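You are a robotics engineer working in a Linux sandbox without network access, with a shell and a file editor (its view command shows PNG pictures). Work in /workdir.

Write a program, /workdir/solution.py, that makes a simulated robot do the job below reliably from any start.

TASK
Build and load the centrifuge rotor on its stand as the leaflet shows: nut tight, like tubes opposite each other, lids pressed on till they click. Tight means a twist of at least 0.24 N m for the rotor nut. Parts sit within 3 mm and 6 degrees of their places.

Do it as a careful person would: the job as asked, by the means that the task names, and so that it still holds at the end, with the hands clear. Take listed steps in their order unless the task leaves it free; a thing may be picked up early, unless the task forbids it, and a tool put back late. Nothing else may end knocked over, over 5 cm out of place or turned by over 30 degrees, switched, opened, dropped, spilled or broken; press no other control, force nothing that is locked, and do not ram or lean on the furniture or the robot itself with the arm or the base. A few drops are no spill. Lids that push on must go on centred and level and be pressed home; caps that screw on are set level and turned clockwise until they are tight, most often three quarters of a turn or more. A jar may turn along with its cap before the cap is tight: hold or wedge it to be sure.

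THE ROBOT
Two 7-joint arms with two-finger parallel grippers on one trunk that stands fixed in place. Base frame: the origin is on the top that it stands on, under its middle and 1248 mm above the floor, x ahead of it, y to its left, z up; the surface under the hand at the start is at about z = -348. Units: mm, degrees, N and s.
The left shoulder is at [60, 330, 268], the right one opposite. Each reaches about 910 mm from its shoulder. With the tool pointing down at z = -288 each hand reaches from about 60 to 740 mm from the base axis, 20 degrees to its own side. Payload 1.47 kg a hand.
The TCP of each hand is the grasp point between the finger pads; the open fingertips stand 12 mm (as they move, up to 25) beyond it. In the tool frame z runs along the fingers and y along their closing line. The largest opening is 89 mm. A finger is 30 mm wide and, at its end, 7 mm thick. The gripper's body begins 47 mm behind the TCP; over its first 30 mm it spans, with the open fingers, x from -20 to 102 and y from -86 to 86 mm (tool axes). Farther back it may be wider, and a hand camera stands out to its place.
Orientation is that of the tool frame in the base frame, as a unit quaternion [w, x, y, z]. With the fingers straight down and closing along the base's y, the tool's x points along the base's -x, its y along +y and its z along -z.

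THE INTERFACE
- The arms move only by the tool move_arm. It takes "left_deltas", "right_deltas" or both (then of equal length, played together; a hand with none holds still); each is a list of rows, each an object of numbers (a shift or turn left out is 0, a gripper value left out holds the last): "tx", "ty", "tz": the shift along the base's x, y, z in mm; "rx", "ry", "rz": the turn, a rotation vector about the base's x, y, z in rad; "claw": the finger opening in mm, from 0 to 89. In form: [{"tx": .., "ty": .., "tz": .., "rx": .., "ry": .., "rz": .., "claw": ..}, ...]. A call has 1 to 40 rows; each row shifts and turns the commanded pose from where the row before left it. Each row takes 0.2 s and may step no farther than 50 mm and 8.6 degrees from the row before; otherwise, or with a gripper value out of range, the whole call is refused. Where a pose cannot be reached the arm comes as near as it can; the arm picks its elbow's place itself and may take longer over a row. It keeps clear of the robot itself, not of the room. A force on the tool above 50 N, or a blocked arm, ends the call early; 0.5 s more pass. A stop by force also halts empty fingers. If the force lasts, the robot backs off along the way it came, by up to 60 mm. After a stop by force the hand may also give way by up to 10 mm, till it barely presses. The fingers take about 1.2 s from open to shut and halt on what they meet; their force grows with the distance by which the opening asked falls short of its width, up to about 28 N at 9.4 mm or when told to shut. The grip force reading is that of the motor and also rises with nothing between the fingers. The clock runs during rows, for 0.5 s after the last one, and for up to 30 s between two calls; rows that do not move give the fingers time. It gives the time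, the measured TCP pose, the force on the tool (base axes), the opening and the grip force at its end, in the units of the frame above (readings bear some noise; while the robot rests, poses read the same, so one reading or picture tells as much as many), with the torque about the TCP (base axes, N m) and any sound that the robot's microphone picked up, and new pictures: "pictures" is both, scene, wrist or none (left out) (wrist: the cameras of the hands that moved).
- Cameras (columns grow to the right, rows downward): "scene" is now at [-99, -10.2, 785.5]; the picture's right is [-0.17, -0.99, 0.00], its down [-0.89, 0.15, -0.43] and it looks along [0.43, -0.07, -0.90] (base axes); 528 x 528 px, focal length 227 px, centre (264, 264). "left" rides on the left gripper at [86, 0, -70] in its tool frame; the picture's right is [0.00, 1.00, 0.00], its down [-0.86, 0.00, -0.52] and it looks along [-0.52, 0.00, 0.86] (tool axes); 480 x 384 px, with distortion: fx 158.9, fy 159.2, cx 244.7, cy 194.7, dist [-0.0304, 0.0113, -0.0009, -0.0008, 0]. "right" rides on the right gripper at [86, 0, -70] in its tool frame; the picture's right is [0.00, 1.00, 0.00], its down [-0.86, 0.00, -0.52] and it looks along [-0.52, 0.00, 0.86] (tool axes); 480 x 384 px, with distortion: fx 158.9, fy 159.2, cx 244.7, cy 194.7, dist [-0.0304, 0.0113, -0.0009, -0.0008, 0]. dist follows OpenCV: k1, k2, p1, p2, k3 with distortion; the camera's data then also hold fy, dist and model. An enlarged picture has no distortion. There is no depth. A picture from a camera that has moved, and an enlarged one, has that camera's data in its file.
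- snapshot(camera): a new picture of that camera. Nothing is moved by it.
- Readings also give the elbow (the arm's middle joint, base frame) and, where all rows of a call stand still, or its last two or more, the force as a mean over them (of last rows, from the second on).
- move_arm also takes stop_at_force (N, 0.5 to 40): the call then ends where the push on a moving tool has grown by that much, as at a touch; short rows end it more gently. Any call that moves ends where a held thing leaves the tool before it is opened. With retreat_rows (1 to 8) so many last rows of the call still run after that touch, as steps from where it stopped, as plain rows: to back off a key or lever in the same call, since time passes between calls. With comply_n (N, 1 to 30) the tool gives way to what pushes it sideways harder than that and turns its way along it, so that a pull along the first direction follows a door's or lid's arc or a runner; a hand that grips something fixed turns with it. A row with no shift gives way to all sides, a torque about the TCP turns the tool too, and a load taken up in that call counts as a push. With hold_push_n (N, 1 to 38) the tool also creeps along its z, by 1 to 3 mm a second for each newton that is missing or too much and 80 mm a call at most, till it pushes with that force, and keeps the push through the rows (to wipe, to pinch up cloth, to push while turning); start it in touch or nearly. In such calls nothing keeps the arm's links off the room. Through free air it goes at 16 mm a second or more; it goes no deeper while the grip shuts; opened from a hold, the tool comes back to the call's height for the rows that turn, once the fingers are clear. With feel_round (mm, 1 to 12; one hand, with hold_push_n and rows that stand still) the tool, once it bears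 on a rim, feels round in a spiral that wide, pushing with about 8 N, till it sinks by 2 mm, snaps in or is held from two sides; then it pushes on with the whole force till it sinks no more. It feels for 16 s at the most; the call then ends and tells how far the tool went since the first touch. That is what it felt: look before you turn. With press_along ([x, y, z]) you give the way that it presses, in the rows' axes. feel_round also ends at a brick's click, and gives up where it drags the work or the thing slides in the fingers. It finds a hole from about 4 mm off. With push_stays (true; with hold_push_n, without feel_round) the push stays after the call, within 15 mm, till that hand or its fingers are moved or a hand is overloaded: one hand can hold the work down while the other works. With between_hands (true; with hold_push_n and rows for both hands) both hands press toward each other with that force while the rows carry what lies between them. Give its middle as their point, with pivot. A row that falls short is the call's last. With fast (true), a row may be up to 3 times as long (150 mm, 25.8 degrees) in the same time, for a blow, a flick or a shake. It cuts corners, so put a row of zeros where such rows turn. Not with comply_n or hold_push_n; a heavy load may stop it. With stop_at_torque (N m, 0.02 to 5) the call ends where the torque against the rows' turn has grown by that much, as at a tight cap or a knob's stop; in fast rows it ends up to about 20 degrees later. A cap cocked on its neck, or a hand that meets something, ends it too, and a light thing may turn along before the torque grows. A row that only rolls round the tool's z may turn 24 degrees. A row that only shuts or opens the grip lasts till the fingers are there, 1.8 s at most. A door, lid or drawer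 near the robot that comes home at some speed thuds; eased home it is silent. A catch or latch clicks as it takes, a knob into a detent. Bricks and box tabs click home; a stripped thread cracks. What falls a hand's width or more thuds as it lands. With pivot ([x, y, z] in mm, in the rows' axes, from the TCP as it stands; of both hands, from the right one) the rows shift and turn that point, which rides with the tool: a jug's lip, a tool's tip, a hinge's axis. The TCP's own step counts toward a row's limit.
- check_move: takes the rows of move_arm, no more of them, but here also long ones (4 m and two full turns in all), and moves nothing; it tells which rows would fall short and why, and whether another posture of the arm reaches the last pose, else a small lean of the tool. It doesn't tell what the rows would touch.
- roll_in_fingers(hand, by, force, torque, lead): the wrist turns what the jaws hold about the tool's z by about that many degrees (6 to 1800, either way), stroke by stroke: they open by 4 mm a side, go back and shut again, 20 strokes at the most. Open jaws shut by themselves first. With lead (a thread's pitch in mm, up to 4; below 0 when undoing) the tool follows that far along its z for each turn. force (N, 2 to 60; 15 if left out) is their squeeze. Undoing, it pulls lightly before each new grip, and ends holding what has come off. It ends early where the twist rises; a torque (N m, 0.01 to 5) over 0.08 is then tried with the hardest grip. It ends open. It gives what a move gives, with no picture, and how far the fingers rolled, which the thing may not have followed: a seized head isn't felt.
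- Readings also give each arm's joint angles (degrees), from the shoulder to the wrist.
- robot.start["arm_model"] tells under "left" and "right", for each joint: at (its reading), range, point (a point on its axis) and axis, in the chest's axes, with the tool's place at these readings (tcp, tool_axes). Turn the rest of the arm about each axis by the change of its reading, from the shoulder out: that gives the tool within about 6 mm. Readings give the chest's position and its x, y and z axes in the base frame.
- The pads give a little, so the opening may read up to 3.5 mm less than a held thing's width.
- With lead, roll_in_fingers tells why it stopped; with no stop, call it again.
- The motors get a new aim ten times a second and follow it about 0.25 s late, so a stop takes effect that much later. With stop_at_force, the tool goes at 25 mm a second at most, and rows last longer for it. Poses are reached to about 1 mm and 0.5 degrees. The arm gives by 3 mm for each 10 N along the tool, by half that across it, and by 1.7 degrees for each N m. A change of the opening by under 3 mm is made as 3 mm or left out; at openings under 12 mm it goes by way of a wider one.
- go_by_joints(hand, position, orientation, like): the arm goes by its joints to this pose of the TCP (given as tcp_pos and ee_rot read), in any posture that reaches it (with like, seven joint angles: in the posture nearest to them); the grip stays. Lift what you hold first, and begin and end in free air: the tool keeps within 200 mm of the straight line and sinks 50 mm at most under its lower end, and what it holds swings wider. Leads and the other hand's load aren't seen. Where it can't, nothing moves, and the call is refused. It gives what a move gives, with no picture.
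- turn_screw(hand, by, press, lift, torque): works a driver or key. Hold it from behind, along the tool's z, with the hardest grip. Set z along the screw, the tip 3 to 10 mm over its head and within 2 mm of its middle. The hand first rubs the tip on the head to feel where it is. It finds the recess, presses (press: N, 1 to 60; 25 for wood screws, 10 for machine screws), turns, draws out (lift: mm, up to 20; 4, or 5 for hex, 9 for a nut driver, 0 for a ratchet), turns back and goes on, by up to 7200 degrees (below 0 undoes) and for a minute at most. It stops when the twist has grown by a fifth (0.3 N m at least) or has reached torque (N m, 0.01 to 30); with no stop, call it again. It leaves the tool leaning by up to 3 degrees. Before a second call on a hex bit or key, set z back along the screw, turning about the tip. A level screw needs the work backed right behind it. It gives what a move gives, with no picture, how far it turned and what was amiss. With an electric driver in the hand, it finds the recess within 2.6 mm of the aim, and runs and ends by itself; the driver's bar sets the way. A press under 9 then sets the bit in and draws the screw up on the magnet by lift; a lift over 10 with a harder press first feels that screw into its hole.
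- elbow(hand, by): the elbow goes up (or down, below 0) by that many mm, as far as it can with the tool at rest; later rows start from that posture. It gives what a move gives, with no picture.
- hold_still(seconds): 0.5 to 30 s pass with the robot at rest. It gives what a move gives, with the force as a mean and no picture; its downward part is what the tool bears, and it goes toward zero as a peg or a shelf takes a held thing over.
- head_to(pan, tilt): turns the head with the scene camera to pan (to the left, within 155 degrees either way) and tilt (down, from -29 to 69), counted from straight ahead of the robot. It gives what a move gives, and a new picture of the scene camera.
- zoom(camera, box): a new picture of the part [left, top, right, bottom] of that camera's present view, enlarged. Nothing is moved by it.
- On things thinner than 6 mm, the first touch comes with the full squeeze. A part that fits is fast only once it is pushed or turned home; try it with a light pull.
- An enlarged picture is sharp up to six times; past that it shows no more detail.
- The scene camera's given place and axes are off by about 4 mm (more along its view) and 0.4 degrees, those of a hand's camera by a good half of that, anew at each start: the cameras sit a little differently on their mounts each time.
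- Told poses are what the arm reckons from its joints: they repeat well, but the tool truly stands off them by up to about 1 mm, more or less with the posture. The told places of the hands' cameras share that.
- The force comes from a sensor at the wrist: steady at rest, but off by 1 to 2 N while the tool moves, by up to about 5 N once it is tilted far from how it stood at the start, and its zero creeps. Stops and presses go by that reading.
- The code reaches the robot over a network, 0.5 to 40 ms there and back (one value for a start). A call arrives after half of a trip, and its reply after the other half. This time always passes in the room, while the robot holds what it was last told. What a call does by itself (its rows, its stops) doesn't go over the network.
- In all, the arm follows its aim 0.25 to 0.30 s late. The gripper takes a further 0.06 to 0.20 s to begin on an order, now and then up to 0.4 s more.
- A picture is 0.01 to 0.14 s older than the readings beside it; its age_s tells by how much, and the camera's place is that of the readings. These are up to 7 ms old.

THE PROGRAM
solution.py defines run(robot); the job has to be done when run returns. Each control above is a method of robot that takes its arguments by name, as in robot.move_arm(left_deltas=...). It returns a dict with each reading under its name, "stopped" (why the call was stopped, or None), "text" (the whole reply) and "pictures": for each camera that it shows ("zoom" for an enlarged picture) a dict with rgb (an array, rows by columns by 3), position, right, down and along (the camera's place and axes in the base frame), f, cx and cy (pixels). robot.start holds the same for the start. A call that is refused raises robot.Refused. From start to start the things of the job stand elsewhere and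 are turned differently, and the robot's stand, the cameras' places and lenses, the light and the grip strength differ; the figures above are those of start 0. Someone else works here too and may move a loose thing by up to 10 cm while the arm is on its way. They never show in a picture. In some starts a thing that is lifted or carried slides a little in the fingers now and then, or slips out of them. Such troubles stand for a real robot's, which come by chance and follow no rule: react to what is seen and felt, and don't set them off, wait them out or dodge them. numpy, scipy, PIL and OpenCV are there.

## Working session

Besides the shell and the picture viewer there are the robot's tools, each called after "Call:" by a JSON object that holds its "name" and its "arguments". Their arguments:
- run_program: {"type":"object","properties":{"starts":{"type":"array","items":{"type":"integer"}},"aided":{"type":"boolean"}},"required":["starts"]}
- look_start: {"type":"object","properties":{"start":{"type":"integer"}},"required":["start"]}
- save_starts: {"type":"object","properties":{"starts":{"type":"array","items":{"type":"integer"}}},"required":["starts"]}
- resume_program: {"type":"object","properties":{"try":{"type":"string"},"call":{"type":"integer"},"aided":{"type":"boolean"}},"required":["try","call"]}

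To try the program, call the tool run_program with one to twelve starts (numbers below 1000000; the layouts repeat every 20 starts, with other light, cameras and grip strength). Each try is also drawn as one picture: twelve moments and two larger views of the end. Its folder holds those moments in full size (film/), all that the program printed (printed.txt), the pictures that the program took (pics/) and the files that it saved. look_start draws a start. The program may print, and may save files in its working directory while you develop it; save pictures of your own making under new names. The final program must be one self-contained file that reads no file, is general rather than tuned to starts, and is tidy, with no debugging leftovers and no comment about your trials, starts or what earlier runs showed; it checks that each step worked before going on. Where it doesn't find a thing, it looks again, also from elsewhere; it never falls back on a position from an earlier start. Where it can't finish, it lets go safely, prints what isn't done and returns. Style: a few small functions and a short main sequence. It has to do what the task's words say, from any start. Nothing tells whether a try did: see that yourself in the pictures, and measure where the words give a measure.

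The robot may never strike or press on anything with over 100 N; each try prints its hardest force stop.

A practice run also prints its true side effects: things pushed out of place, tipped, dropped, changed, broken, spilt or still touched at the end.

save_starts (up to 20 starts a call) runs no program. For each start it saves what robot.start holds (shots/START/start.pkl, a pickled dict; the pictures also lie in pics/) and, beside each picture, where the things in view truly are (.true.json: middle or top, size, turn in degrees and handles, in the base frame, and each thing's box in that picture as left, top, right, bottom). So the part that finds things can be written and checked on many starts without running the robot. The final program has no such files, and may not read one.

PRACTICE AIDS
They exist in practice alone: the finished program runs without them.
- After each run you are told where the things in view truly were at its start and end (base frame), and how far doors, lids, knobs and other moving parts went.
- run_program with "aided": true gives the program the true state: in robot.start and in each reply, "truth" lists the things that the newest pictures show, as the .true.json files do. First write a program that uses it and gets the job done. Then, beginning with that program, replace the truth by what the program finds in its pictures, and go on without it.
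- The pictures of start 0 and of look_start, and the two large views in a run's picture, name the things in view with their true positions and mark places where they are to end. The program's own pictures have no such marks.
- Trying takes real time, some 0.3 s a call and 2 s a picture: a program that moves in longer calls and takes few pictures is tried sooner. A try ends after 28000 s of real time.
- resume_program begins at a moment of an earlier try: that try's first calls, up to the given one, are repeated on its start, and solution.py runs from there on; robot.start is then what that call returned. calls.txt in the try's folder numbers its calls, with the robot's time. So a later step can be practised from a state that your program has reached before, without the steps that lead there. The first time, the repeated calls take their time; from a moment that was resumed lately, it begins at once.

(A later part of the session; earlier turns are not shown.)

```bash
cd /workdir; cat src/a_geometry.py src/d_arm.py
```

```text
"""Builds and loads the swing-out centrifuge rotor: yoke, nut, buckets, adapters, tubes, lids.

Every part is found by fitting its shape to the edges in camera pictures. It is picked up, measured in the
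fingers, lowered into its seat till it bears, and looked at again before the next one is fetched. A part that
was moved or has fallen is searched for, and stood up again if need be.

Lengths are in mm. Poses are 4 x 4 matrices in the base frame. A part's frame has its origin in
the middle of the part's foot and its z along the part's axis.
"""
from contextlib import suppress
from dataclasses import dataclass
from functools import cache
from itertools import combinations, pairwise, product

import cv2
import numpy as np
from scipy.ndimage import gaussian_filter, gaussian_filter1d, maximum_filter, maximum_filter1d, minimum_filter
from scipy.optimize import least_squares
from scipy.sparse.csgraph import dijkstra
from scipy.spatial.transform import Rotation

X, Y, Z = np.eye(3)
inverse = np.linalg.inv


class Setback(Exception):
    """A step did not work out; it may be tried again."""


class Defeat(Exception):
    """The job can't be finished."""


# ---------------------------------------------------------------- poses

def frame(rotation=np.eye(3), position=(0, 0, 0)):
    pose = np.eye(4)
    pose[:3, :3], pose[:3, 3] = rotation, position
    return pose


def shift(x=0, y=0, z=0):
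    return frame(position=(x, y, z))


def turn(axis, degrees):
    return frame(Rotation.from_rotvec(np.asarray(axis) * degrees, degrees=True).as_matrix())


def twist(values):
    """The pose made of a shift (three values) and a rotation vector in degrees (three more)."""
    return frame(Rotation.from_rotvec(values[3:], degrees=True).as_matrix(), values[:3])


def pointing_down(yaw, lean=0):
    """Tool axes with the camera toward `yaw`, leaning about the closing line."""
    return turn(Z, yaw) @ turn(X, 180) @ turn(Y, lean)


def apply(pose, points):
    return np.asarray(points, float) @ pose[:3, :3].T + pose[:3, 3]


def at(pose, position):
    return frame(pose[:3, :3], position)


def unit(vectors):
    return vectors / (np.linalg.norm(vectors, axis=-1, keepdims=True) + 1e-12)


def angle(a, b):
    return np.degrees(np.arccos(np.clip(a @ b, -1, 1)))


def bearing(direction):
    return np.degrees(np.arctan2(direction[1], direction[0]))


def apart(a, b):
    """Distance between two poses as seen from above."""
    return np.linalg.norm(a[:2, 3] - b[:2, 3])


def aligned(goal, pose, symmetry=0):
    """`goal`, turned about its axis as near to `pose` as the symmetry allows."""
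    local = inverse(goal) @ pose
    yaw = np.degrees(np.arctan2(local[1, 0] - local[0, 1], local[0, 0] + local[1, 1]))
    return goal @ turn(Z, round(yaw / symmetry) * symmetry if symmetry else yaw)


# ---------------------------------------------------------------- the arms

OPEN = 89
CLEAR_HEIGHT = 138
TRAVEL_HEIGHT = 310
SHELF_RISE = 348
TIGHT = 5
HARDEST_PUSH = 39
SIDEWAYS_GIVE = 0.15
JOINT_WEIGHTS = np.array([1, 1, 1, 1, 0.7, 1, 0.4])
FOREARM = np.array([(-30, 0, 50), (30, 0, 50), (-25, 60, 48), (25, 60, 48), (0, 130, 55), (0, 200, 55)], float)


def finger_reach(opening):
    """How far the fingertips stand beyond the TCP; the fingers swing on links."""
    return np.sqrt(57 ** 2 - (opening / 2 - 7) ** 2) - 32


def hand_spheres(tools, opening):
    """Centres and radii of spheres that cover the hand, for one or more tool poses; the fingertips' are smallest."""
    tip, pad = finger_reach(opening), opening / 2
    half = [(x, pad + 3.5, tip - 4.5, 4.5) for x in (-11, 0, 11)]
    half += [(x, pad + 7, tip - z, 9) for x in (-7, 7) for z in (17, 29, 41)]
    half += [(0, pad + 22, tip - 56, 13), (0, pad + 34, tip - 70, 13), (0, 20, -100, 35)]
    half += [(x, y, -62, 15) for x in (-16, 16) for y in (12, 38)]
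    middle = [(90, 0, -82, 22), (55, 0, -105, 14), (-40, 0, -92, 22), (-40, 0, -114, 22)]
    wrist = [(0, 0, -z, 42) for z in (150, 190, 230, 265)]
    spheres = np.array(half + [(x, -y, z, r) for x, y, z, r in half] + middle + wrist)
    return spheres[:, :3] @ np.swapaxes(tools[..., :3, :3], -1, -2) + tools[..., None, :3, 3], spheres[:, 3]


@dataclass
class Room:
    """The bench, the shelf beside it and the robot's own columns."""
    bench: float
    edge: float
    free_side: int
    shelf_top: float
    columns: list

    @property
    def outward(self):
        return 90 - 90 * self.free_side

    def depth(self, pose):
        """How far in front of the shelf's edge a pose is."""
        return self.free_side * (pose[..., 0, 3] - self.edge)

    def in_the_open(self, part):
        """Whether a part is neither far under the shelf nor at the foot of a column."""
        middle = shift(*part.middle())
        return self.depth(middle) > -60 and all(apart(middle, shift(x, y)) > r + 30 for x, y, r, _ in self.columns)

    def overhang(self, tools, rise=SHELF_RISE):
        """How far the open hand must back away from the shelf to rise that far; 0 if none of it is underneath."""
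        centres, radii = hand_spheres(tools, OPEN)
        below = self.shelf_top - centres[..., 2]
        passing = (below > -radii) & (below < radii + rise + 60)
        return (passing * (radii + 10 - self.free_side * (centres[..., 0] - self.edge))).max(-1).clip(0)

    def roomy(self, pose):
        """The place (x, y) nearest to a pose that is well away from the shelf and the columns."""
        place = pose[:2, 3] + (self.free_side * max(180 - self.depth(pose), 0), 0)
        for *centre, radius, _ in self.columns:
            place += unit(place - centre) * max(radius + 145 - np.linalg.norm(place - centre), 0)
        return place

    def gaps(self, centres, radii, posts=()):
        """Clearance of sphere sets from the shelf and from upright posts (x, y, radius, top).

        The first 100 mm under the shelf count as free, but only just.
        """
        def from_corner(beside, above):
            return np.hypot(beside.clip(0), above.clip(0)) + np.maximum(beside, above).clip(max=0)
        x, y, z = np.moveaxis(centres, -1, 0)
        depth = self.free_side * (x - self.edge)
        under = np.minimum(self.shelf_top - 40 - z, radii + TIGHT * (1 + (depth - radii) / 100))
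        found = [np.maximum(from_corner(depth, z - self.shelf_top), under)]
        found += [from_corner(np.hypot(x - px, y - py) - r, z - top) for px, py, r, top in posts]
        return (np.array(found) - radii).min(-1)


class Chain:
    """Kinematics of one arm, for many postures (rows of joint angles in radians) at once."""

    def __init__(self, start, side):
        model = start["arm_model"][side]
        chest = frame(np.array(start["chest axes"]).T, start["chest position"])
        self.zero, self.limits = np.radians(model["at"]), np.radians(model["range"]).T
        self.points = apply(chest, model["point"])
        self.axes = unit(np.array(model["axis"]) @ chest[:3, :3].T)
        self.tool = chest @ frame(np.array(model["tool_axes"]).T, model["tcp"])

    def forward(self, joints):
        """Tool poses, and a point and a direction for each joint's axis."""
        pose = np.tile(np.eye(4), (len(joints), 1, 1))
        points, axes = [], []
        for point, axis, change in zip(self.points, self.axes, (joints - self.zero).T):
            points.append(pose[:, :3, :3] @ point + pose[:, :3, 3])
            axes.append(pose[:, :3, :3] @ axis)
            cross, change = np.cross(np.eye(3), axis), change[:, None, None]
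            pose[:, :3, :3] @= np.eye(3) + np.sin(change) * cross + (1 - np.cos(change)) * (cross @ cross)
            pose[:, :3, 3] = points[-1] - pose[:, :3, :3] @ point
        return pose @ self.tool, np.stack(points, 1), np.stack(axes, 1)

    def solve(self, poses, joints):
        """Postures near `joints` for the poses, and which of them reach."""
        joints = np.array(joints, float)
        poses = np.broadcast_to(poses, (len(joints), 4, 4))
        todo = np.arange(len(joints))
        for _ in range(30):
            tool, points, axes = self.forward(joints[todo])
            off = Rotation.from_matrix(poses[todo, :3, :3] @ tool[:, :3, :3].transpose(0, 2, 1))
            miss = np.hstack([poses[todo, :3, 3] - tool[:, :3, 3], 300 * off.as_rotvec()])
            rates = np.concatenate([np.cross(axes, tool[:, None, :3, 3] - points), 300 * axes], 2)
            square = rates.transpose(0, 2, 1) @ rates + 100 * np.eye(6)
            step = (rates @ np.linalg.solve(square, miss[..., None]))[..., 0]
            step /= np.maximum(1, np.abs(step).max(1, keepdims=True) / 0.4)
            joints[todo] = np.clip(joints[todo] + step, self.limits[0] + 0.1, self.limits[1] - 0.1)
            todo = todo[np.abs(miss).max(1) > 1]
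            if not len(todo):
                break
        return joints, ~np.isin(np.arange(len(joints)), todo)

    def seeds(self, pose):
        """Elbow-up postures toward the pose, with the forearm rolled by various amounts."""
        first, last = self.axes[0, 2], self.forward(np.zeros((1, 7)))[2][0, 6, 2]
        way = pose[:2, 3] - self.points[0, :2]
        heading = np.arctan2(way[1], way[0])
        roll = np.radians([0, 80, -80, 155, -155])
        seeds = np.tile(np.radians([0., 35, 0, 125, 0, 20, 0]), (len(roll), 1))
        seeds[:, 0], seeds[:, 4] = heading * np.sign(first), roll
        yaw = np.arctan2(pose[1, 0], pose[0, 0])
        seeds[:, 6] = (np.sign(last) * (yaw - heading) - roll + np.pi) % (2 * np.pi) - np.pi
        return seeds

    def forearm_spheres(self, joints):
        """Centres and radii of spheres that cover the wrist and the forearm."""
        _, points, axes = self.forward(joints)
        wrist, across = points[:, 5], axes[:, 5]
        back = axes[:, 4] * np.sign(((points[:, 3] - wrist) * axes[:, 4]).sum(1))[:, None]
        return np.stack([wrist + a * across + b * back for a, b in FOREARM[:, :2]], 1), FOREARM[:, 2]

    def strain(self, joints):
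        """How awkward postures are: near the joints' ends, stretched out or far from the arm's plane."""
        room = np.minimum(joints - self.limits[0], self.limits[1] - joints)
        stretched = (np.radians(50) - joints[:, 3]).clip(0)
        return (60 * (0.35 - room).clip(0) ** 2).sum(1) + 60 * stretched ** 2 + joints[:, 2::2] ** 2 @ [1, 0.25, 0.1]


class Arm:
    """One arm: its last readings, what it holds, its camera, and its moves."""

    def __init__(self, robot, side):
        self.robot, self.side, self.chain = robot, side, Chain(robot.start, side)
        self.sign = 1 if side == "left" else -1
        self.room = self.stand = self.held = self.source = None
        self.clicked = False
        self.note(robot.start)
        picture = robot.start["pictures"][side]
        self.mount = inverse(self.pose) @ camera_pose(picture)
        self.lens, self.size = (picture["f"], picture["cx"], picture["cy"]), picture["rgb"].shape[1::-1]
        self.correction = np.eye(4)

    def note(self, reply):
        """Takes in the readings of a reply."""
        w, x, y, z = reply[self.side + "_ee_rot"]
        self.pose = frame(Rotation.from_quat([x, y, z, w]).as_matrix(), reply[self.side + "_tcp_pos"])
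        self.joints = np.radians(reply[self.side + "_joint angles"])
        self.opening, self.force = reply[self.side + "_width"], np.array(reply[self.side + "_ft_force"])
        self.clicked |= "snap" in reply.get("text", "")
        if self.held and ("left the tool" in reply["text"] or self.opening < self.held.shape.width / 2):
            name, self.held = self.held.shape.name, None
            raise Setback(f"the {name} slipped out of the fingers")
        return reply

    def rows(self, rows, **options):
        return self.note(self.robot.move_arm(**{self.side + "_deltas": rows}, **options))

    def move(self, pose, step=35, **options):
        """Goes straight to the pose. Returns why it stopped short, or None."""
        way = pose[:3, 3] - self.pose[:3, 3]
        spin = Rotation.from_matrix(pose[:3, :3] @ self.pose[:3, :3].T).as_rotvec()
        count = int(max(np.linalg.norm(way) / step, np.linalg.norm(spin) / 0.12)) + 1
        row = dict(zip(("tx", "ty", "tz", "rx", "ry", "rz"), (np.r_[way, spin] / count).tolist()))
        for done in range(0, count, 40):
            if stopped := self.rows([row] * min(40, count - done), **options)["stopped"]:
                return stopped

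    def glide(self, pose, **options):
        """Goes straight to the pose through what should be free air."""
        for _ in range(2):
            stopped = self.move(pose, **options)
            if stopped:
                raise Setback(f"the {self.side} hand was stopped: {stopped}")
            if np.linalg.norm(self.pose[:3, 3] - pose[:3, 3]) < 3:
                return
        raise Setback(f"the {self.side} hand doesn't reach {pose[:3, 3].round()}")

    def lower(self, pose, force=6):
        """Goes gently toward the pose till something bears. Returns how far above the pose that is."""
        self.move(pose, step=5, stop_at_force=force)
        return self.pose[2, 3] - pose[2, 3]

    def press_till_click(self):
        """Pushes down harder and harder, steering against the arm's sideways give, and then eases off."""
        start = aim = self.pose[:3, 3]
        while not self.clicked and self.force[2] < HARDEST_PUSH and aim[2] > start[2] - 60:
            row = [*(start[:2] - self.pose[:2, 3] + SIDEWAYS_GIVE * self.force[:2]), -2]
            aim = aim + row
            if self.move(shift(*row) @ self.pose):
                return
        self.move(shift(*(self.pose[:3, 3] - aim)) @ self.pose)

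    def claw(self, opening):
        self.rows([{"claw": float(min(opening, OPEN))}, {}])

    def look(self, point, radius):
        """An enlarged picture of what lies within `radius` of the point."""
        box = zoom_box(self.pose @ self.mount, self.lens, self.size, point, radius)
        view = View(self.robot.zoom(camera=self.side, box=box)["pictures"]["zoom"], self.correction)
        view.blockers = [(self.pose, finger_solids(self.opening))]
        return view

    def clearance(self, joints, posts=()):
        """Room between the hand or forearm and the shelf, the other arm or the posts, for each posture."""
        posts = [*self.room.columns, (60, -330 * self.sign, 115, 480), *posts]
        return np.minimum(self.room.gaps(*hand_spheres(self.chain.forward(joints)[0], OPEN), posts).min(0),
                          self.room.gaps(*self.chain.forearm_spheres(joints), posts).min(0) - 8)

    def postures(self, poses, posts=()):
        """For each pose, several postures and their costs. On the bench, a wrist bent backward is hard to get into."""
        seeds = np.array([[self.joints, *self.chain.seeds(pose)] for pose in poses])
        joints, reached = self.chain.solve(np.repeat(poses, seeds.shape[1], 0), seeds.reshape(-1, 7))
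        gap = self.clearance(joints, posts)
        cost = self.chain.strain(joints) + ((30 - gap).clip(0) / 8) ** 2 + 25 * (gap < TIGHT + 0.5)
        cost += 0.1 * ((joints - self.joints) ** 2).sum(1)
        cost += 30 * (self.room.free_side < 0) * (joints[:, 5] < 0)
        return joints.reshape(seeds.shape), np.where(reached & (gap > 0), cost, np.inf).reshape(seeds.shape[:2])

    def reach_costs(self, poses, posts=()):
        return self.postures(poses.reshape(-1, 4, 4), posts)[1].min(1).reshape(poses.shape[:-2])

    def effort(self, starts, ends):
        """Costs of joint moves, which must keep the tool high, about upright and clear of the shelf."""
        joints = (starts + np.linspace(0, 1, 16)[:, None, None] * (ends - starts)).reshape(-1, 7)
        tools, gaps = self.chain.forward(joints)[0].reshape(16, -1, 4, 4), self.clearance(joints).reshape(16, -1)
        upright = tools[..., 2, 2] < (tools[[0, -1], :, 2, 2].max(0) + 0.1).clip(-0.75)
        high = tools[..., 2, 3] > self.room.bench + TRAVEL_HEIGHT - 18
        risk = np.where(upright & high, ((35 - gaps).clip(0) / 10) ** 2, np.inf)
        risk[:, gaps.min(0) < np.minimum(gaps[0], gaps[-1]).clip(max=15) - 2] = np.inf
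        return (0.2 + np.abs((ends - starts) * JOINT_WEIGHTS).max(1)) * (1 + risk.mean(0))

    def route(self, goal):
        """Postures that lead to the posture `goal`, if need be by way of the free air over the bench."""
        stops = np.array([self.joints, goal])
        if self.effort(stops[:1], stops[1:])[0] > 1.3 * (0.2 + np.abs((goal - self.joints) * JOINT_WEIGHTS).max()):
            random = np.random.default_rng(0)
            mixes = self.joints + random.uniform(0, 1, (36, 7)) * (goal - self.joints)
            tools = self.chain.forward(mixes)[0]
            poses = np.array([at(pointing_down(bearing(tool[:3, 1]) + 90), tool[:3, 3]) for tool in tools])
            poses[:, 0, 3] += self.room.free_side * (random.uniform(120, 320, 36) - self.room.depth(poses)).clip(0)
            poses[:, 2, 3] = self.room.bench + TRAVEL_HEIGHT + random.uniform(0, 110, 36)
            stops = np.vstack([stops, self.chain.solve(poses, mixes)[0]])
        costs = np.zeros((len(stops), len(stops)))
        i, j = np.triu_indices(len(stops), 1)
        costs[i, j] = self.effort(stops[i], stops[j])
        totals, following = dijkstra(costs, directed=False, indices=1, return_predecessors=True)
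        found, here = [], 0
        while here != 1 and np.isfinite(totals[0]):
            start, end = stops[here], stops[here := following[here]]
            found += list(np.linspace(start, end, int(np.abs((end - start) * JOINT_WEIGHTS).max() / 0.6) + 2)[1:])
        return found

    def ascent(self, pose, joints):
        """Postures from a pose out from under the shelf, up above the loose parts and on into free room."""
        (x, y, z), room = pose[:3, 3], self.room
        hanging = z - (pose @ self.held.pose)[2, 3] if self.held else 0
        clear = max(z, room.bench + CLEAR_HEIGHT + max(hanging, 25))
        top = *room.roomy(pose), max(z, room.bench + TRAVEL_HEIGHT)
        out, found = x + room.free_side * max(30 - room.depth(pose), room.overhang(pose, clear - z)), [joints]
        for start, end in pairwise(np.array([(x, y, z), (out, y, z), (out, y, clear), top])):
            for place in np.linspace(start, end, int(np.linalg.norm(end - start) / 80 + 0.95) + 1)[1:]:
                found.append(self.chain.solve(at(pose, place), found[-1:])[0][0])
        return found

    def follow(self, postures, splits=2):
        """Goes through the postures by the joints; where a leg is refused, in shorter legs and at last straight.

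        Under the shelf it goes slowly and stops at a touch.
        """
        for joints in postures:
            pose = self.chain.forward(joints[None])[0][0]
            if self.room.overhang(pose):
                self.glide(pose, stop_at_force=8)
                continue
            x, y, z, w = Rotation.from_matrix(pose[:3, :3]).as_quat().tolist()
            try:
                reply = self.robot.go_by_joints(hand=self.side, position=pose[:3, 3].tolist(),
                                                orientation=[w, x, y, z], like=np.degrees(joints).tolist())
            except self.robot.Refused:
                if splits:
                    self.follow([(self.joints + joints) / 2, joints], splits - 1)
                elif self.move(pose) or np.linalg.norm(self.pose[:3, 3] - pose[:3, 3]) > 8:
                    raise
                continue
            if self.note(reply)["stopped"]:
                raise Setback(f"the {self.side} arm was stopped on its way: {reply['stopped']}")

    def travel(self, pose, lift=0, posts=()):
        """Goes over everything to `lift` above the pose, in a posture that can go on down to it."""
        end = shift(z=lift) @ pose
        (options,), (costs,) = self.postures([pose], posts)
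        for goal in options[np.argsort(costs)][:np.isfinite(costs).sum()]:
            try:
                self.follow(self.ascent(self.pose, self.joints)[1:])
                descent = self.ascent(end, self.chain.solve(end, [goal])[0][0])[::-1]
                route = self.route(descent[0])
                if route:
                    self.follow(route + descent[1:])
                    return self.glide(end, stop_at_force=8)
            except self.robot.Refused:
                continue
        raise Setback(f"the {self.side} arm finds no way to {pose[:3, 3].round()}")

    def easiest(self, poses, dislike=0):
        return poses[np.argmin(self.reach_costs(np.array(poses)) + dislike)]

    def inspect(self, point, radius, distance, turns, lean=0, beside=(0, 0)):
        """A picture of the point from that far, with the camera at one of the `turns` from the open side."""
        poses = [pointing_down(self.room.outward + yaw, lean) for yaw in turns]
        poses = [at(pose, point - apply(pose @ self.mount, (*beside, distance))) for pose in poses]
        poses = [pose for pose in poses if not self.room.overhang(pose)]
        if not poses:
            raise Setback(f"the {self.side} hand has no room to look at {point.round()}")
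        self.travel(self.easiest(poses, 0.2 * np.arange(len(poses))))
        if self.opening < OPEN - 5:
            self.claw(OPEN)
        return self.look(point, radius)

    def release(self, shape):
        """Lets go and draws the fingers back along themselves till they are clear of the part."""
        self.held = None
        self.claw(shape.width + 14)
        self.glide(self.pose @ shift(z=-45), step=15)

    def park(self):
        """Waits high up at its own side of the bench; swung back if the robot stands on the bench itself."""
        room = self.room
        x, y, height = (room.edge + 250, 500, 380) if room.free_side > 0 else (-130, 850, 340)
        place = x, y * self.sign, room.bench + height
        if np.linalg.norm(self.pose[:3, 3] - place) > 20:
            self.travel(self.easiest([at(pointing_down(yaw), place) for yaw in range(0, 360, 45)]))
```

```bash
cd /workdir; cat src/e_bench.py
```

```text
# ---------------------------------------------------------------- finding things

LEAFLET = [block((-100, depth), (-225, 225), (0, top)) for depth, top in ((127, 10), (87, 70), (47, 130))]
LOOK_TURNS = np.array([0, 20, -20, 45, -45, 90, -90, 135, -135])
STAND_VIEWS = ((0, 0, 190), (-85, 0, 210), (85, 0, 210), (40, -18, 200), (-40, 18, 230))


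def stand_guesses(view, levels):
    guesses = [spot for level in levels for spot in view.spots(STAND, level)]
    return sorted(guesses, key=lambda spot: -spot.rating)


def find_stand(robot):
    """The stand as the head camera sees it, and the picture in which it was found."""
    pan, tilt = robot.start["head pan, tilt"]
    for aside in (0, 25, -25):
        reply = robot.head_to(pan=pan + aside, tilt=tilt) if aside else robot.start
        picture = reply["pictures"]["scene"]
        scene, tried = View(picture), []
        for guess in stand_guesses(scene, range(-500, 150, 50)):
            pixel = scene.project(guess.middle())
            if len(tried) < 6 and all(np.linalg.norm(pixel - other) > 20 for other in tried):
                tried.append(pixel)
                box = zoom_box(scene.pose, (scene.f, *scene.centre), scene.size, guess.middle(), 190)
                view = View(robot.zoom(camera="scene", box=box)["pictures"]["zoom"])
                for closer in stand_guesses(view, range(-500, 150, 25))[:3]:
                    pivot = at(view.pose, closer.pose[:3, 3])
                    pose = view.fit(STAND, closer.pose, (10, 10, 90, 0, 0, 0), pivot)
                    stand = view.rated(STAND, view.fit(STAND, pose, (3, 3, 25, 0, 0, 0), pivot))
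                    if stand.rating > 0.4:
                        return stand.pose, scene
    raise Defeat("the stand is not to be seen")


def find_room(scene, stand):
    """Finds the shelf's edge: the step from shade to light on the way from the stand to the shelf."""
    x, y, bench = stand[:3, 3]
    free_side = 1 if bench < -SHELF_RISE / 2 else -1
    xs, ys = x - free_side * np.arange(100, 480, 2), y + np.arange(-300, 300, 4)
    strip = np.dstack([*np.meshgrid(xs, ys), np.full((len(ys), len(xs)), bench + SHELF_RISE)])
    light = np.log(sample(scene.tone, scene.project(strip)).mean(2) + 12)
    edge = xs[1 + (light[:, 2:] - light[:, :-2]).clip(-0.06, 0.06).mean(0).argmax()]
    columns = [(60, 330, 55, 330), (60, -330, 55, 330), (0, 0, 45, 900)]
    return Room(bench, edge, free_side, bench + SHELF_RISE + 3, columns)


def true_up(scene, sighted, stand):
    """Corrects the head camera's aim by where the stand really is, unless it has been moved since it was sighted."""
    eye = scene.told[:3, 3]
    told, real = (unit(pose[:3, 3] - eye) for pose in (sighted, stand))
    if angle(told, real) < 1.3:
        scene.pose = at(turn(unit(np.cross(told, real)), angle(told, real)) @ scene.told, eye)


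def refind(arm, shape, pose):
    """Looks from well above for a big part that may have been moved a little."""
    view = arm.inspect(pose[:3, 3] + 50 * Z, 200, 330, (0, 45, -45, 90, -90, 180))
    spots = [spot for spot in view.spots(shape, pose[2, 3]) if apart(spot.pose, pose) < 150]
    seen = [view.settle(shape, view.fit(shape, spot.pose, (15, 15, 25, 0, 0, 0)) if shape is STAND else spot.pose)
            for spot in spots]
    if not any(part.rating > LIKELY for part in seen):
        raise Setback(f"the {shape.name} is not where it was")
    return aligned(max(seen, key=lambda part: part.rating).pose, pose, shape.symmetry)


def stand_edges(views, stand):
    """The stand's turn, and for each good view its edge points with their pixels, normals and trust."""
    places = [view.fit(STAND, stand, (9, 9, 9, 0, 0, 0)) for view in views]
    yaw = max(range(-45, 45, 3), key=lambda a: sum(v.support(STAND, p @ turn(Z, a))[0] for v, p in zip(views, places)))
    matches = []
    for view, place in zip(views, places):
        pose = view.fit(STAND, place @ turn(Z, yaw), (3, 3, 3, 0.4, 0.4, 3))
        points, pixels, normals = view.edges(STAND, pose)
        offsets, trust = view.offsets(pixels, normals)
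        if view.support(STAND, pose)[0] > LIKELY:
            matches.append((view, apply(inverse(pose), points), pixels + offsets[:, None] * normals, normals, trust))
    return yaw, matches


def calibrate(arm, stand):
    """Finds the stand as this arm reckons, and how the hand camera really sits, from several sides."""
    stand, views = refind(arm, STAND, stand), []
    for yaw, lean, distance in STAND_VIEWS:
        with suppress(Setback):
            views.append(arm.inspect(stand[:3, 3] + 80 * Z, 65, distance, yaw + np.array([0, 20, -20, 180]), lean))
    yaw, matches = stand_edges(views, stand)
    if len(matches) < 3:
        raise Setback(f"the {arm.side} hand camera doesn't see the stand well")

    def solution(values):
        return twist(values[:6]), shift(*values[6:9]) @ stand @ turn(Z, yaw + values[9])

    def misfit(values):
        correction, pose = solution(values)
        errors = [values / (3, 3, 3, 0.3, 0.3, 0.3, 9, 9, 9, 5)]
        for view, points, pixels, normals, trust in matches:
            view.pose = view.told @ correction
            errors.append(trust * ((view.project(apply(pose, points)) - pixels) * normals).sum(1))
        return np.concatenate(errors)

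    rough = least_squares(misfit, np.zeros(10), loss="soft_l1").x
    arm.correction, arm.stand = solution(least_squares(misfit, rough, loss="cauchy").x)


class Workplace:
    """The two arms and what they have seen on the bench."""

    def __init__(self, robot):
        self.arms = [Arm(robot, side) for side in ("left", "right")]
        self.loose, self.built, self.rack, self.snags, self.tried, self.sites = [], [], [], [], [], []
        self.stand, self.scene = find_stand(robot)
        self.room, self.active = find_room(self.scene, self.stand), self.arms[0]
        for arm in self.arms:
            arm.room = self.room

    def take_bearings(self):
        """Calibrates the arms till both agree on where the stand is."""
        sighted = self.stand
        for _ in range(6):
            unsure = [arm for arm in self.arms if arm.stand is None or apart(arm.stand, self.stand) > 6]
            if not unsure:
                return
            with suppress(Setback):
                calibrate(self.use(unsure[0]), self.stand)
                self.stand = unsure[0].stand
                true_up(self.scene, sighted, self.stand)
                vars(self.room).update(vars(find_room(self.scene, self.stand)))
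        raise Defeat("the hand cameras don't see the stand well")

    def refind_rotor(self, arm):
        """Follows the stand to where it has been moved."""
        marker = self.built[0] if self.built else Step(STAND)
        pose = arm.stand @ marker.seat
        moved = at(seen := refind(arm, marker.shape, pose), [*seen[:2, 3], pose[2, 3]]) @ inverse(pose)
        for owner in (self, *self.arms):
            owner.stand = moved @ owner.stand

    def use(self, arm):
        """Parks the other arm and returns this one."""
        for other in self.arms:
            if other is not arm:
                other.park()
        self.active = arm
        return arm

    def missing(self, shape):
        """How many parts of the shape are not on the rotor yet."""
        return KIT[shape] - sum(step.shape is shape for step in self.built)

    def known(self, *shapes):
        """The likeliest loose parts of the shapes."""
        ranked = sorted(self.loose, key=lambda part: -part.rating)
        return [part for shape in shapes for part in [p for p in ranked if p.shape is shape][:self.missing(shape)]]

    def near(self, part, reach=30):
        return [other for other in self.loose if np.linalg.norm(other.middle() - part.middle()) < reach]

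    def forget(self, parts):
        self.loose = [part for part in self.loose if part not in parts]

    def take(self, part):
        """Strikes a part off the list, along with any surplus of its kind that could pass for it later."""
        self.forget([part])
        others = self.known(part.shape)[:self.missing(part.shape) - 1]
        self.forget([other for other in self.loose if other.shape is part.shape and other not in others])

    def on_rotor(self, part):
        return apart(part.pose, self.stand) < 95

    def standing_spots(self, view, shape, tilt=0):
        spots = view.spots(shape, self.room.bench + RACK_FLOOR * (shape is SLIM_TUBE), tilt)
        return [spot for spot in spots if not self.on_rotor(spot) and self.room.in_the_open(spot)]

    def weed(self, view):
        """Forgets the parts that a picture shows to be gone."""
        view.blockers += self.fixtures()
        self.forget([part for part in self.loose if view.refutes(part, self.loose)])

    def observe(self, view):
        """Brings the list of loose parts up to date with a picture."""
        self.weed(view)
        spots = [spot for shape in KIT if self.missing(shape) for spot in self.standing_spots(view, shape)]
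        kept = [part for part in self.loose if part.tilt()]
        for part in sorted((view.settle(spot.shape, spot.pose) for spot in spots), key=lambda part: -part.rating):
            bar = SURE if part.shape is BUCKET else LIKELY
            if part.rating > bar and not any(view.covers(other, part) for other in kept):
                kept.append(part)
                if all(rival.rating < part.rating for rival in self.near(part)):
                    self.forget(self.near(part))
                    self.loose.append(part)
        tubes = [part.pose[:2, 3] for part in self.known(SLIM_TUBE) if not part.tilt()]
        if len(tubes) == 2:
            along_rack = tubes[0] + np.linspace(-0.6, 1.6, 12)[:, None] * (tubes[1] - tubes[0])
            self.rack = [(x, y, 28, self.room.bench + 60) for x, y in along_rack]

    def site(self, depth, side):
        """The point on the bench that lies that far from the shelf's edge and to the left of the stand."""
        return np.array([self.room.edge + self.room.free_side * depth, self.stand[1, 3] + side, self.room.bench])

    def scan(self, site):
        """A wide picture of the bench round a point, taken with the nearer hand."""
        arm = self.use(self.arms[int(site[1] < self.stand[1, 3])])
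        return arm.inspect(site + 50 * Z, 230, 350, arm.sign * np.array([0, 45, -45, 90, -90, 180]), 15, (0, -75))

    def survey(self):
        """Looks over the bench on both sides of the stand."""
        for sign, depth, side in product((-1, 1), (460, 230), (170, 440)):
            with suppress(Setback):
                self.observe(self.scan(self.site(depth, sign * side)))
        self.sites = [self.stand[:3, 3], *(part.pose[:3, 3] for part in self.known(*KIT))]

    def screen(self, view):
        """Leaves out of a picture what is hidden by the fixtures and the known parts."""
        view.blockers += [*self.fixtures(), *((part.pose, part.shape.bulk) for part in self.known(*KIT))]

    def plausible(self, view, part):
        """Whether a sighting is in the open and isn't just a known part seen again."""
        return self.room.in_the_open(part) and not any(view.covers(other, part) for other in self.known(*KIT))

    def suspects(self, view, shape):
        """What may be a part of the shape that isn't known yet, standing or fallen, likeliest first."""
        self.weed(view)
        self.screen(view)
        view.blockers.append((at(turn(Z, self.room.outward), self.site(0, 0)), LEAFLET))
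        spots = self.standing_spots(view, shape)
        if shape is not YOKE:
            spots += self.standing_spots(view, shape, 180) + view.lying_spots(shape, self.room.bench)
        spots = [spot for spot in spots if self.plausible(view, spot)]
        for spot in spots:
            spot.rating = max(view.settle(shape, end, 16).rating for end in spot.ends())
        return sorted((spot for spot in spots if spot.rating > 0.4 * LIKELY), key=lambda spot: -spot.rating)

    def examine(self, suspect):
        """Looks at a suspect from both ends, and notes how it rests if it is really there."""
        arm, shape, views, trials = self.active, suspect.shape, [], []
        for end in (0, 180):
            turns = bearing(suspect.pose[:3, 2]) + end - self.room.outward + LOOK_TURNS
            with suppress(Setback):
                views.append(arm.inspect(suspect.middle(), shape.height / 2 + 50, 300, turns, -10))
                self.screen(views[-1])
        for view, end, (rise, trust) in product(views, suspect.ends(), ((0, 1), (15, 0.8))):
            pose = view.settle(shape, end, 20, rise).pose
            fits = [fit for other in views if self.plausible(other, fit := other.settle(shape, pose, 3))]
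            ratings = [fit.rating for fit in fits] + [0] * (len(views) - len(fits))
            if (min(ratings) if self.on_rotor(suspect) else np.mean(ratings)) > LIKELY:
                best = likeliest(fits)
                trials.append(Part(shape, best.pose, best.rating, trust * sum(fit.evidence for fit in fits)))
        if trials:
            self.forget(self.near(likeliest(trials)))
            self.loose.append(likeliest(trials))

    def search(self, shape, seat):
        """Looks round the hand's place, in the seat, and then farther off till every part of the shape is known."""
        here, examined = np.array([*self.active.pose[:2, 3], self.room.bench]), []
        sites = [self.site(*where) for where in product((130, 300, 470), (-540, -330, -120, 120, 330, 540))]
        for site in [here, *sorted(sites, key=lambda site: np.linalg.norm(site - here))]:
            if len(self.known(shape)) == self.missing(shape):
                break
            suspects = []
            with suppress(Setback):
                suspects = self.suspects(self.scan(site), shape)
            suspects = [s for s in suspects if all(np.linalg.norm(s.pose - other.pose) > 12 for other in examined)][:2]
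            for suspect in suspects + [Part(shape, shift(z=12) @ seat)] * (site is here):
                if len(self.known(shape)) < self.missing(shape):
                    examined.append(suspect)
                    self.examine(suspect)
        if not self.known(shape):
            raise Defeat(f"no {shape.name} is to be seen")

    def fixtures(self, but=None):
        """Poses and solids of the robot's columns and of what is on the rotor."""
        columns = [(shift(x, y), [cylinder(radius, 0, top)]) for x, y, radius, top in self.room.columns]
        return columns + [(self.stand @ step.seat, step.shape.solids) for step in self.built if step is not but]

    def furnishings(self):
        """Posts where the rack and the leaning leaflet may be, and where putting down has failed."""
        return self.rack + self.snags + [(*self.site(slab[3] - 22, side)[:2], 22, self.room.bench + slab[5] + 40)
                                         for slab in LEAFLET for side in range(-240, 241, 30)]

    def obstacles(self, but=()):
        """Posts that cover the rotor and the loose parts, but for some."""
        parts = [Part(STAND, self.stand), *(Part(step.shape, self.stand @ step.seat) for step in self.built)]
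        return [post for part in parts + self.known(*KIT) if part not in but for post in part.posts()]

    def free_spots(self, near):
        """Roomy places on the bench, between those where parts stood, and how much each is disliked."""
        spots = np.array([0.43 * (a + b) + 0.14 * self.sites[0] for a, b in combinations(self.sites, 2)])
        spots[:, 2] = self.room.bench
        room = self.room.gaps(spots[:, None], 0, self.obstacles() + self.furnishings() + self.room.columns).min(0)
        dislike = ((120 - room).clip(0) / 20) ** 2 + np.linalg.norm(spots - near[:3, 3], axis=1) / 150
        best = np.argsort(dislike)[:16]
        return spots[best], dislike[best]
```

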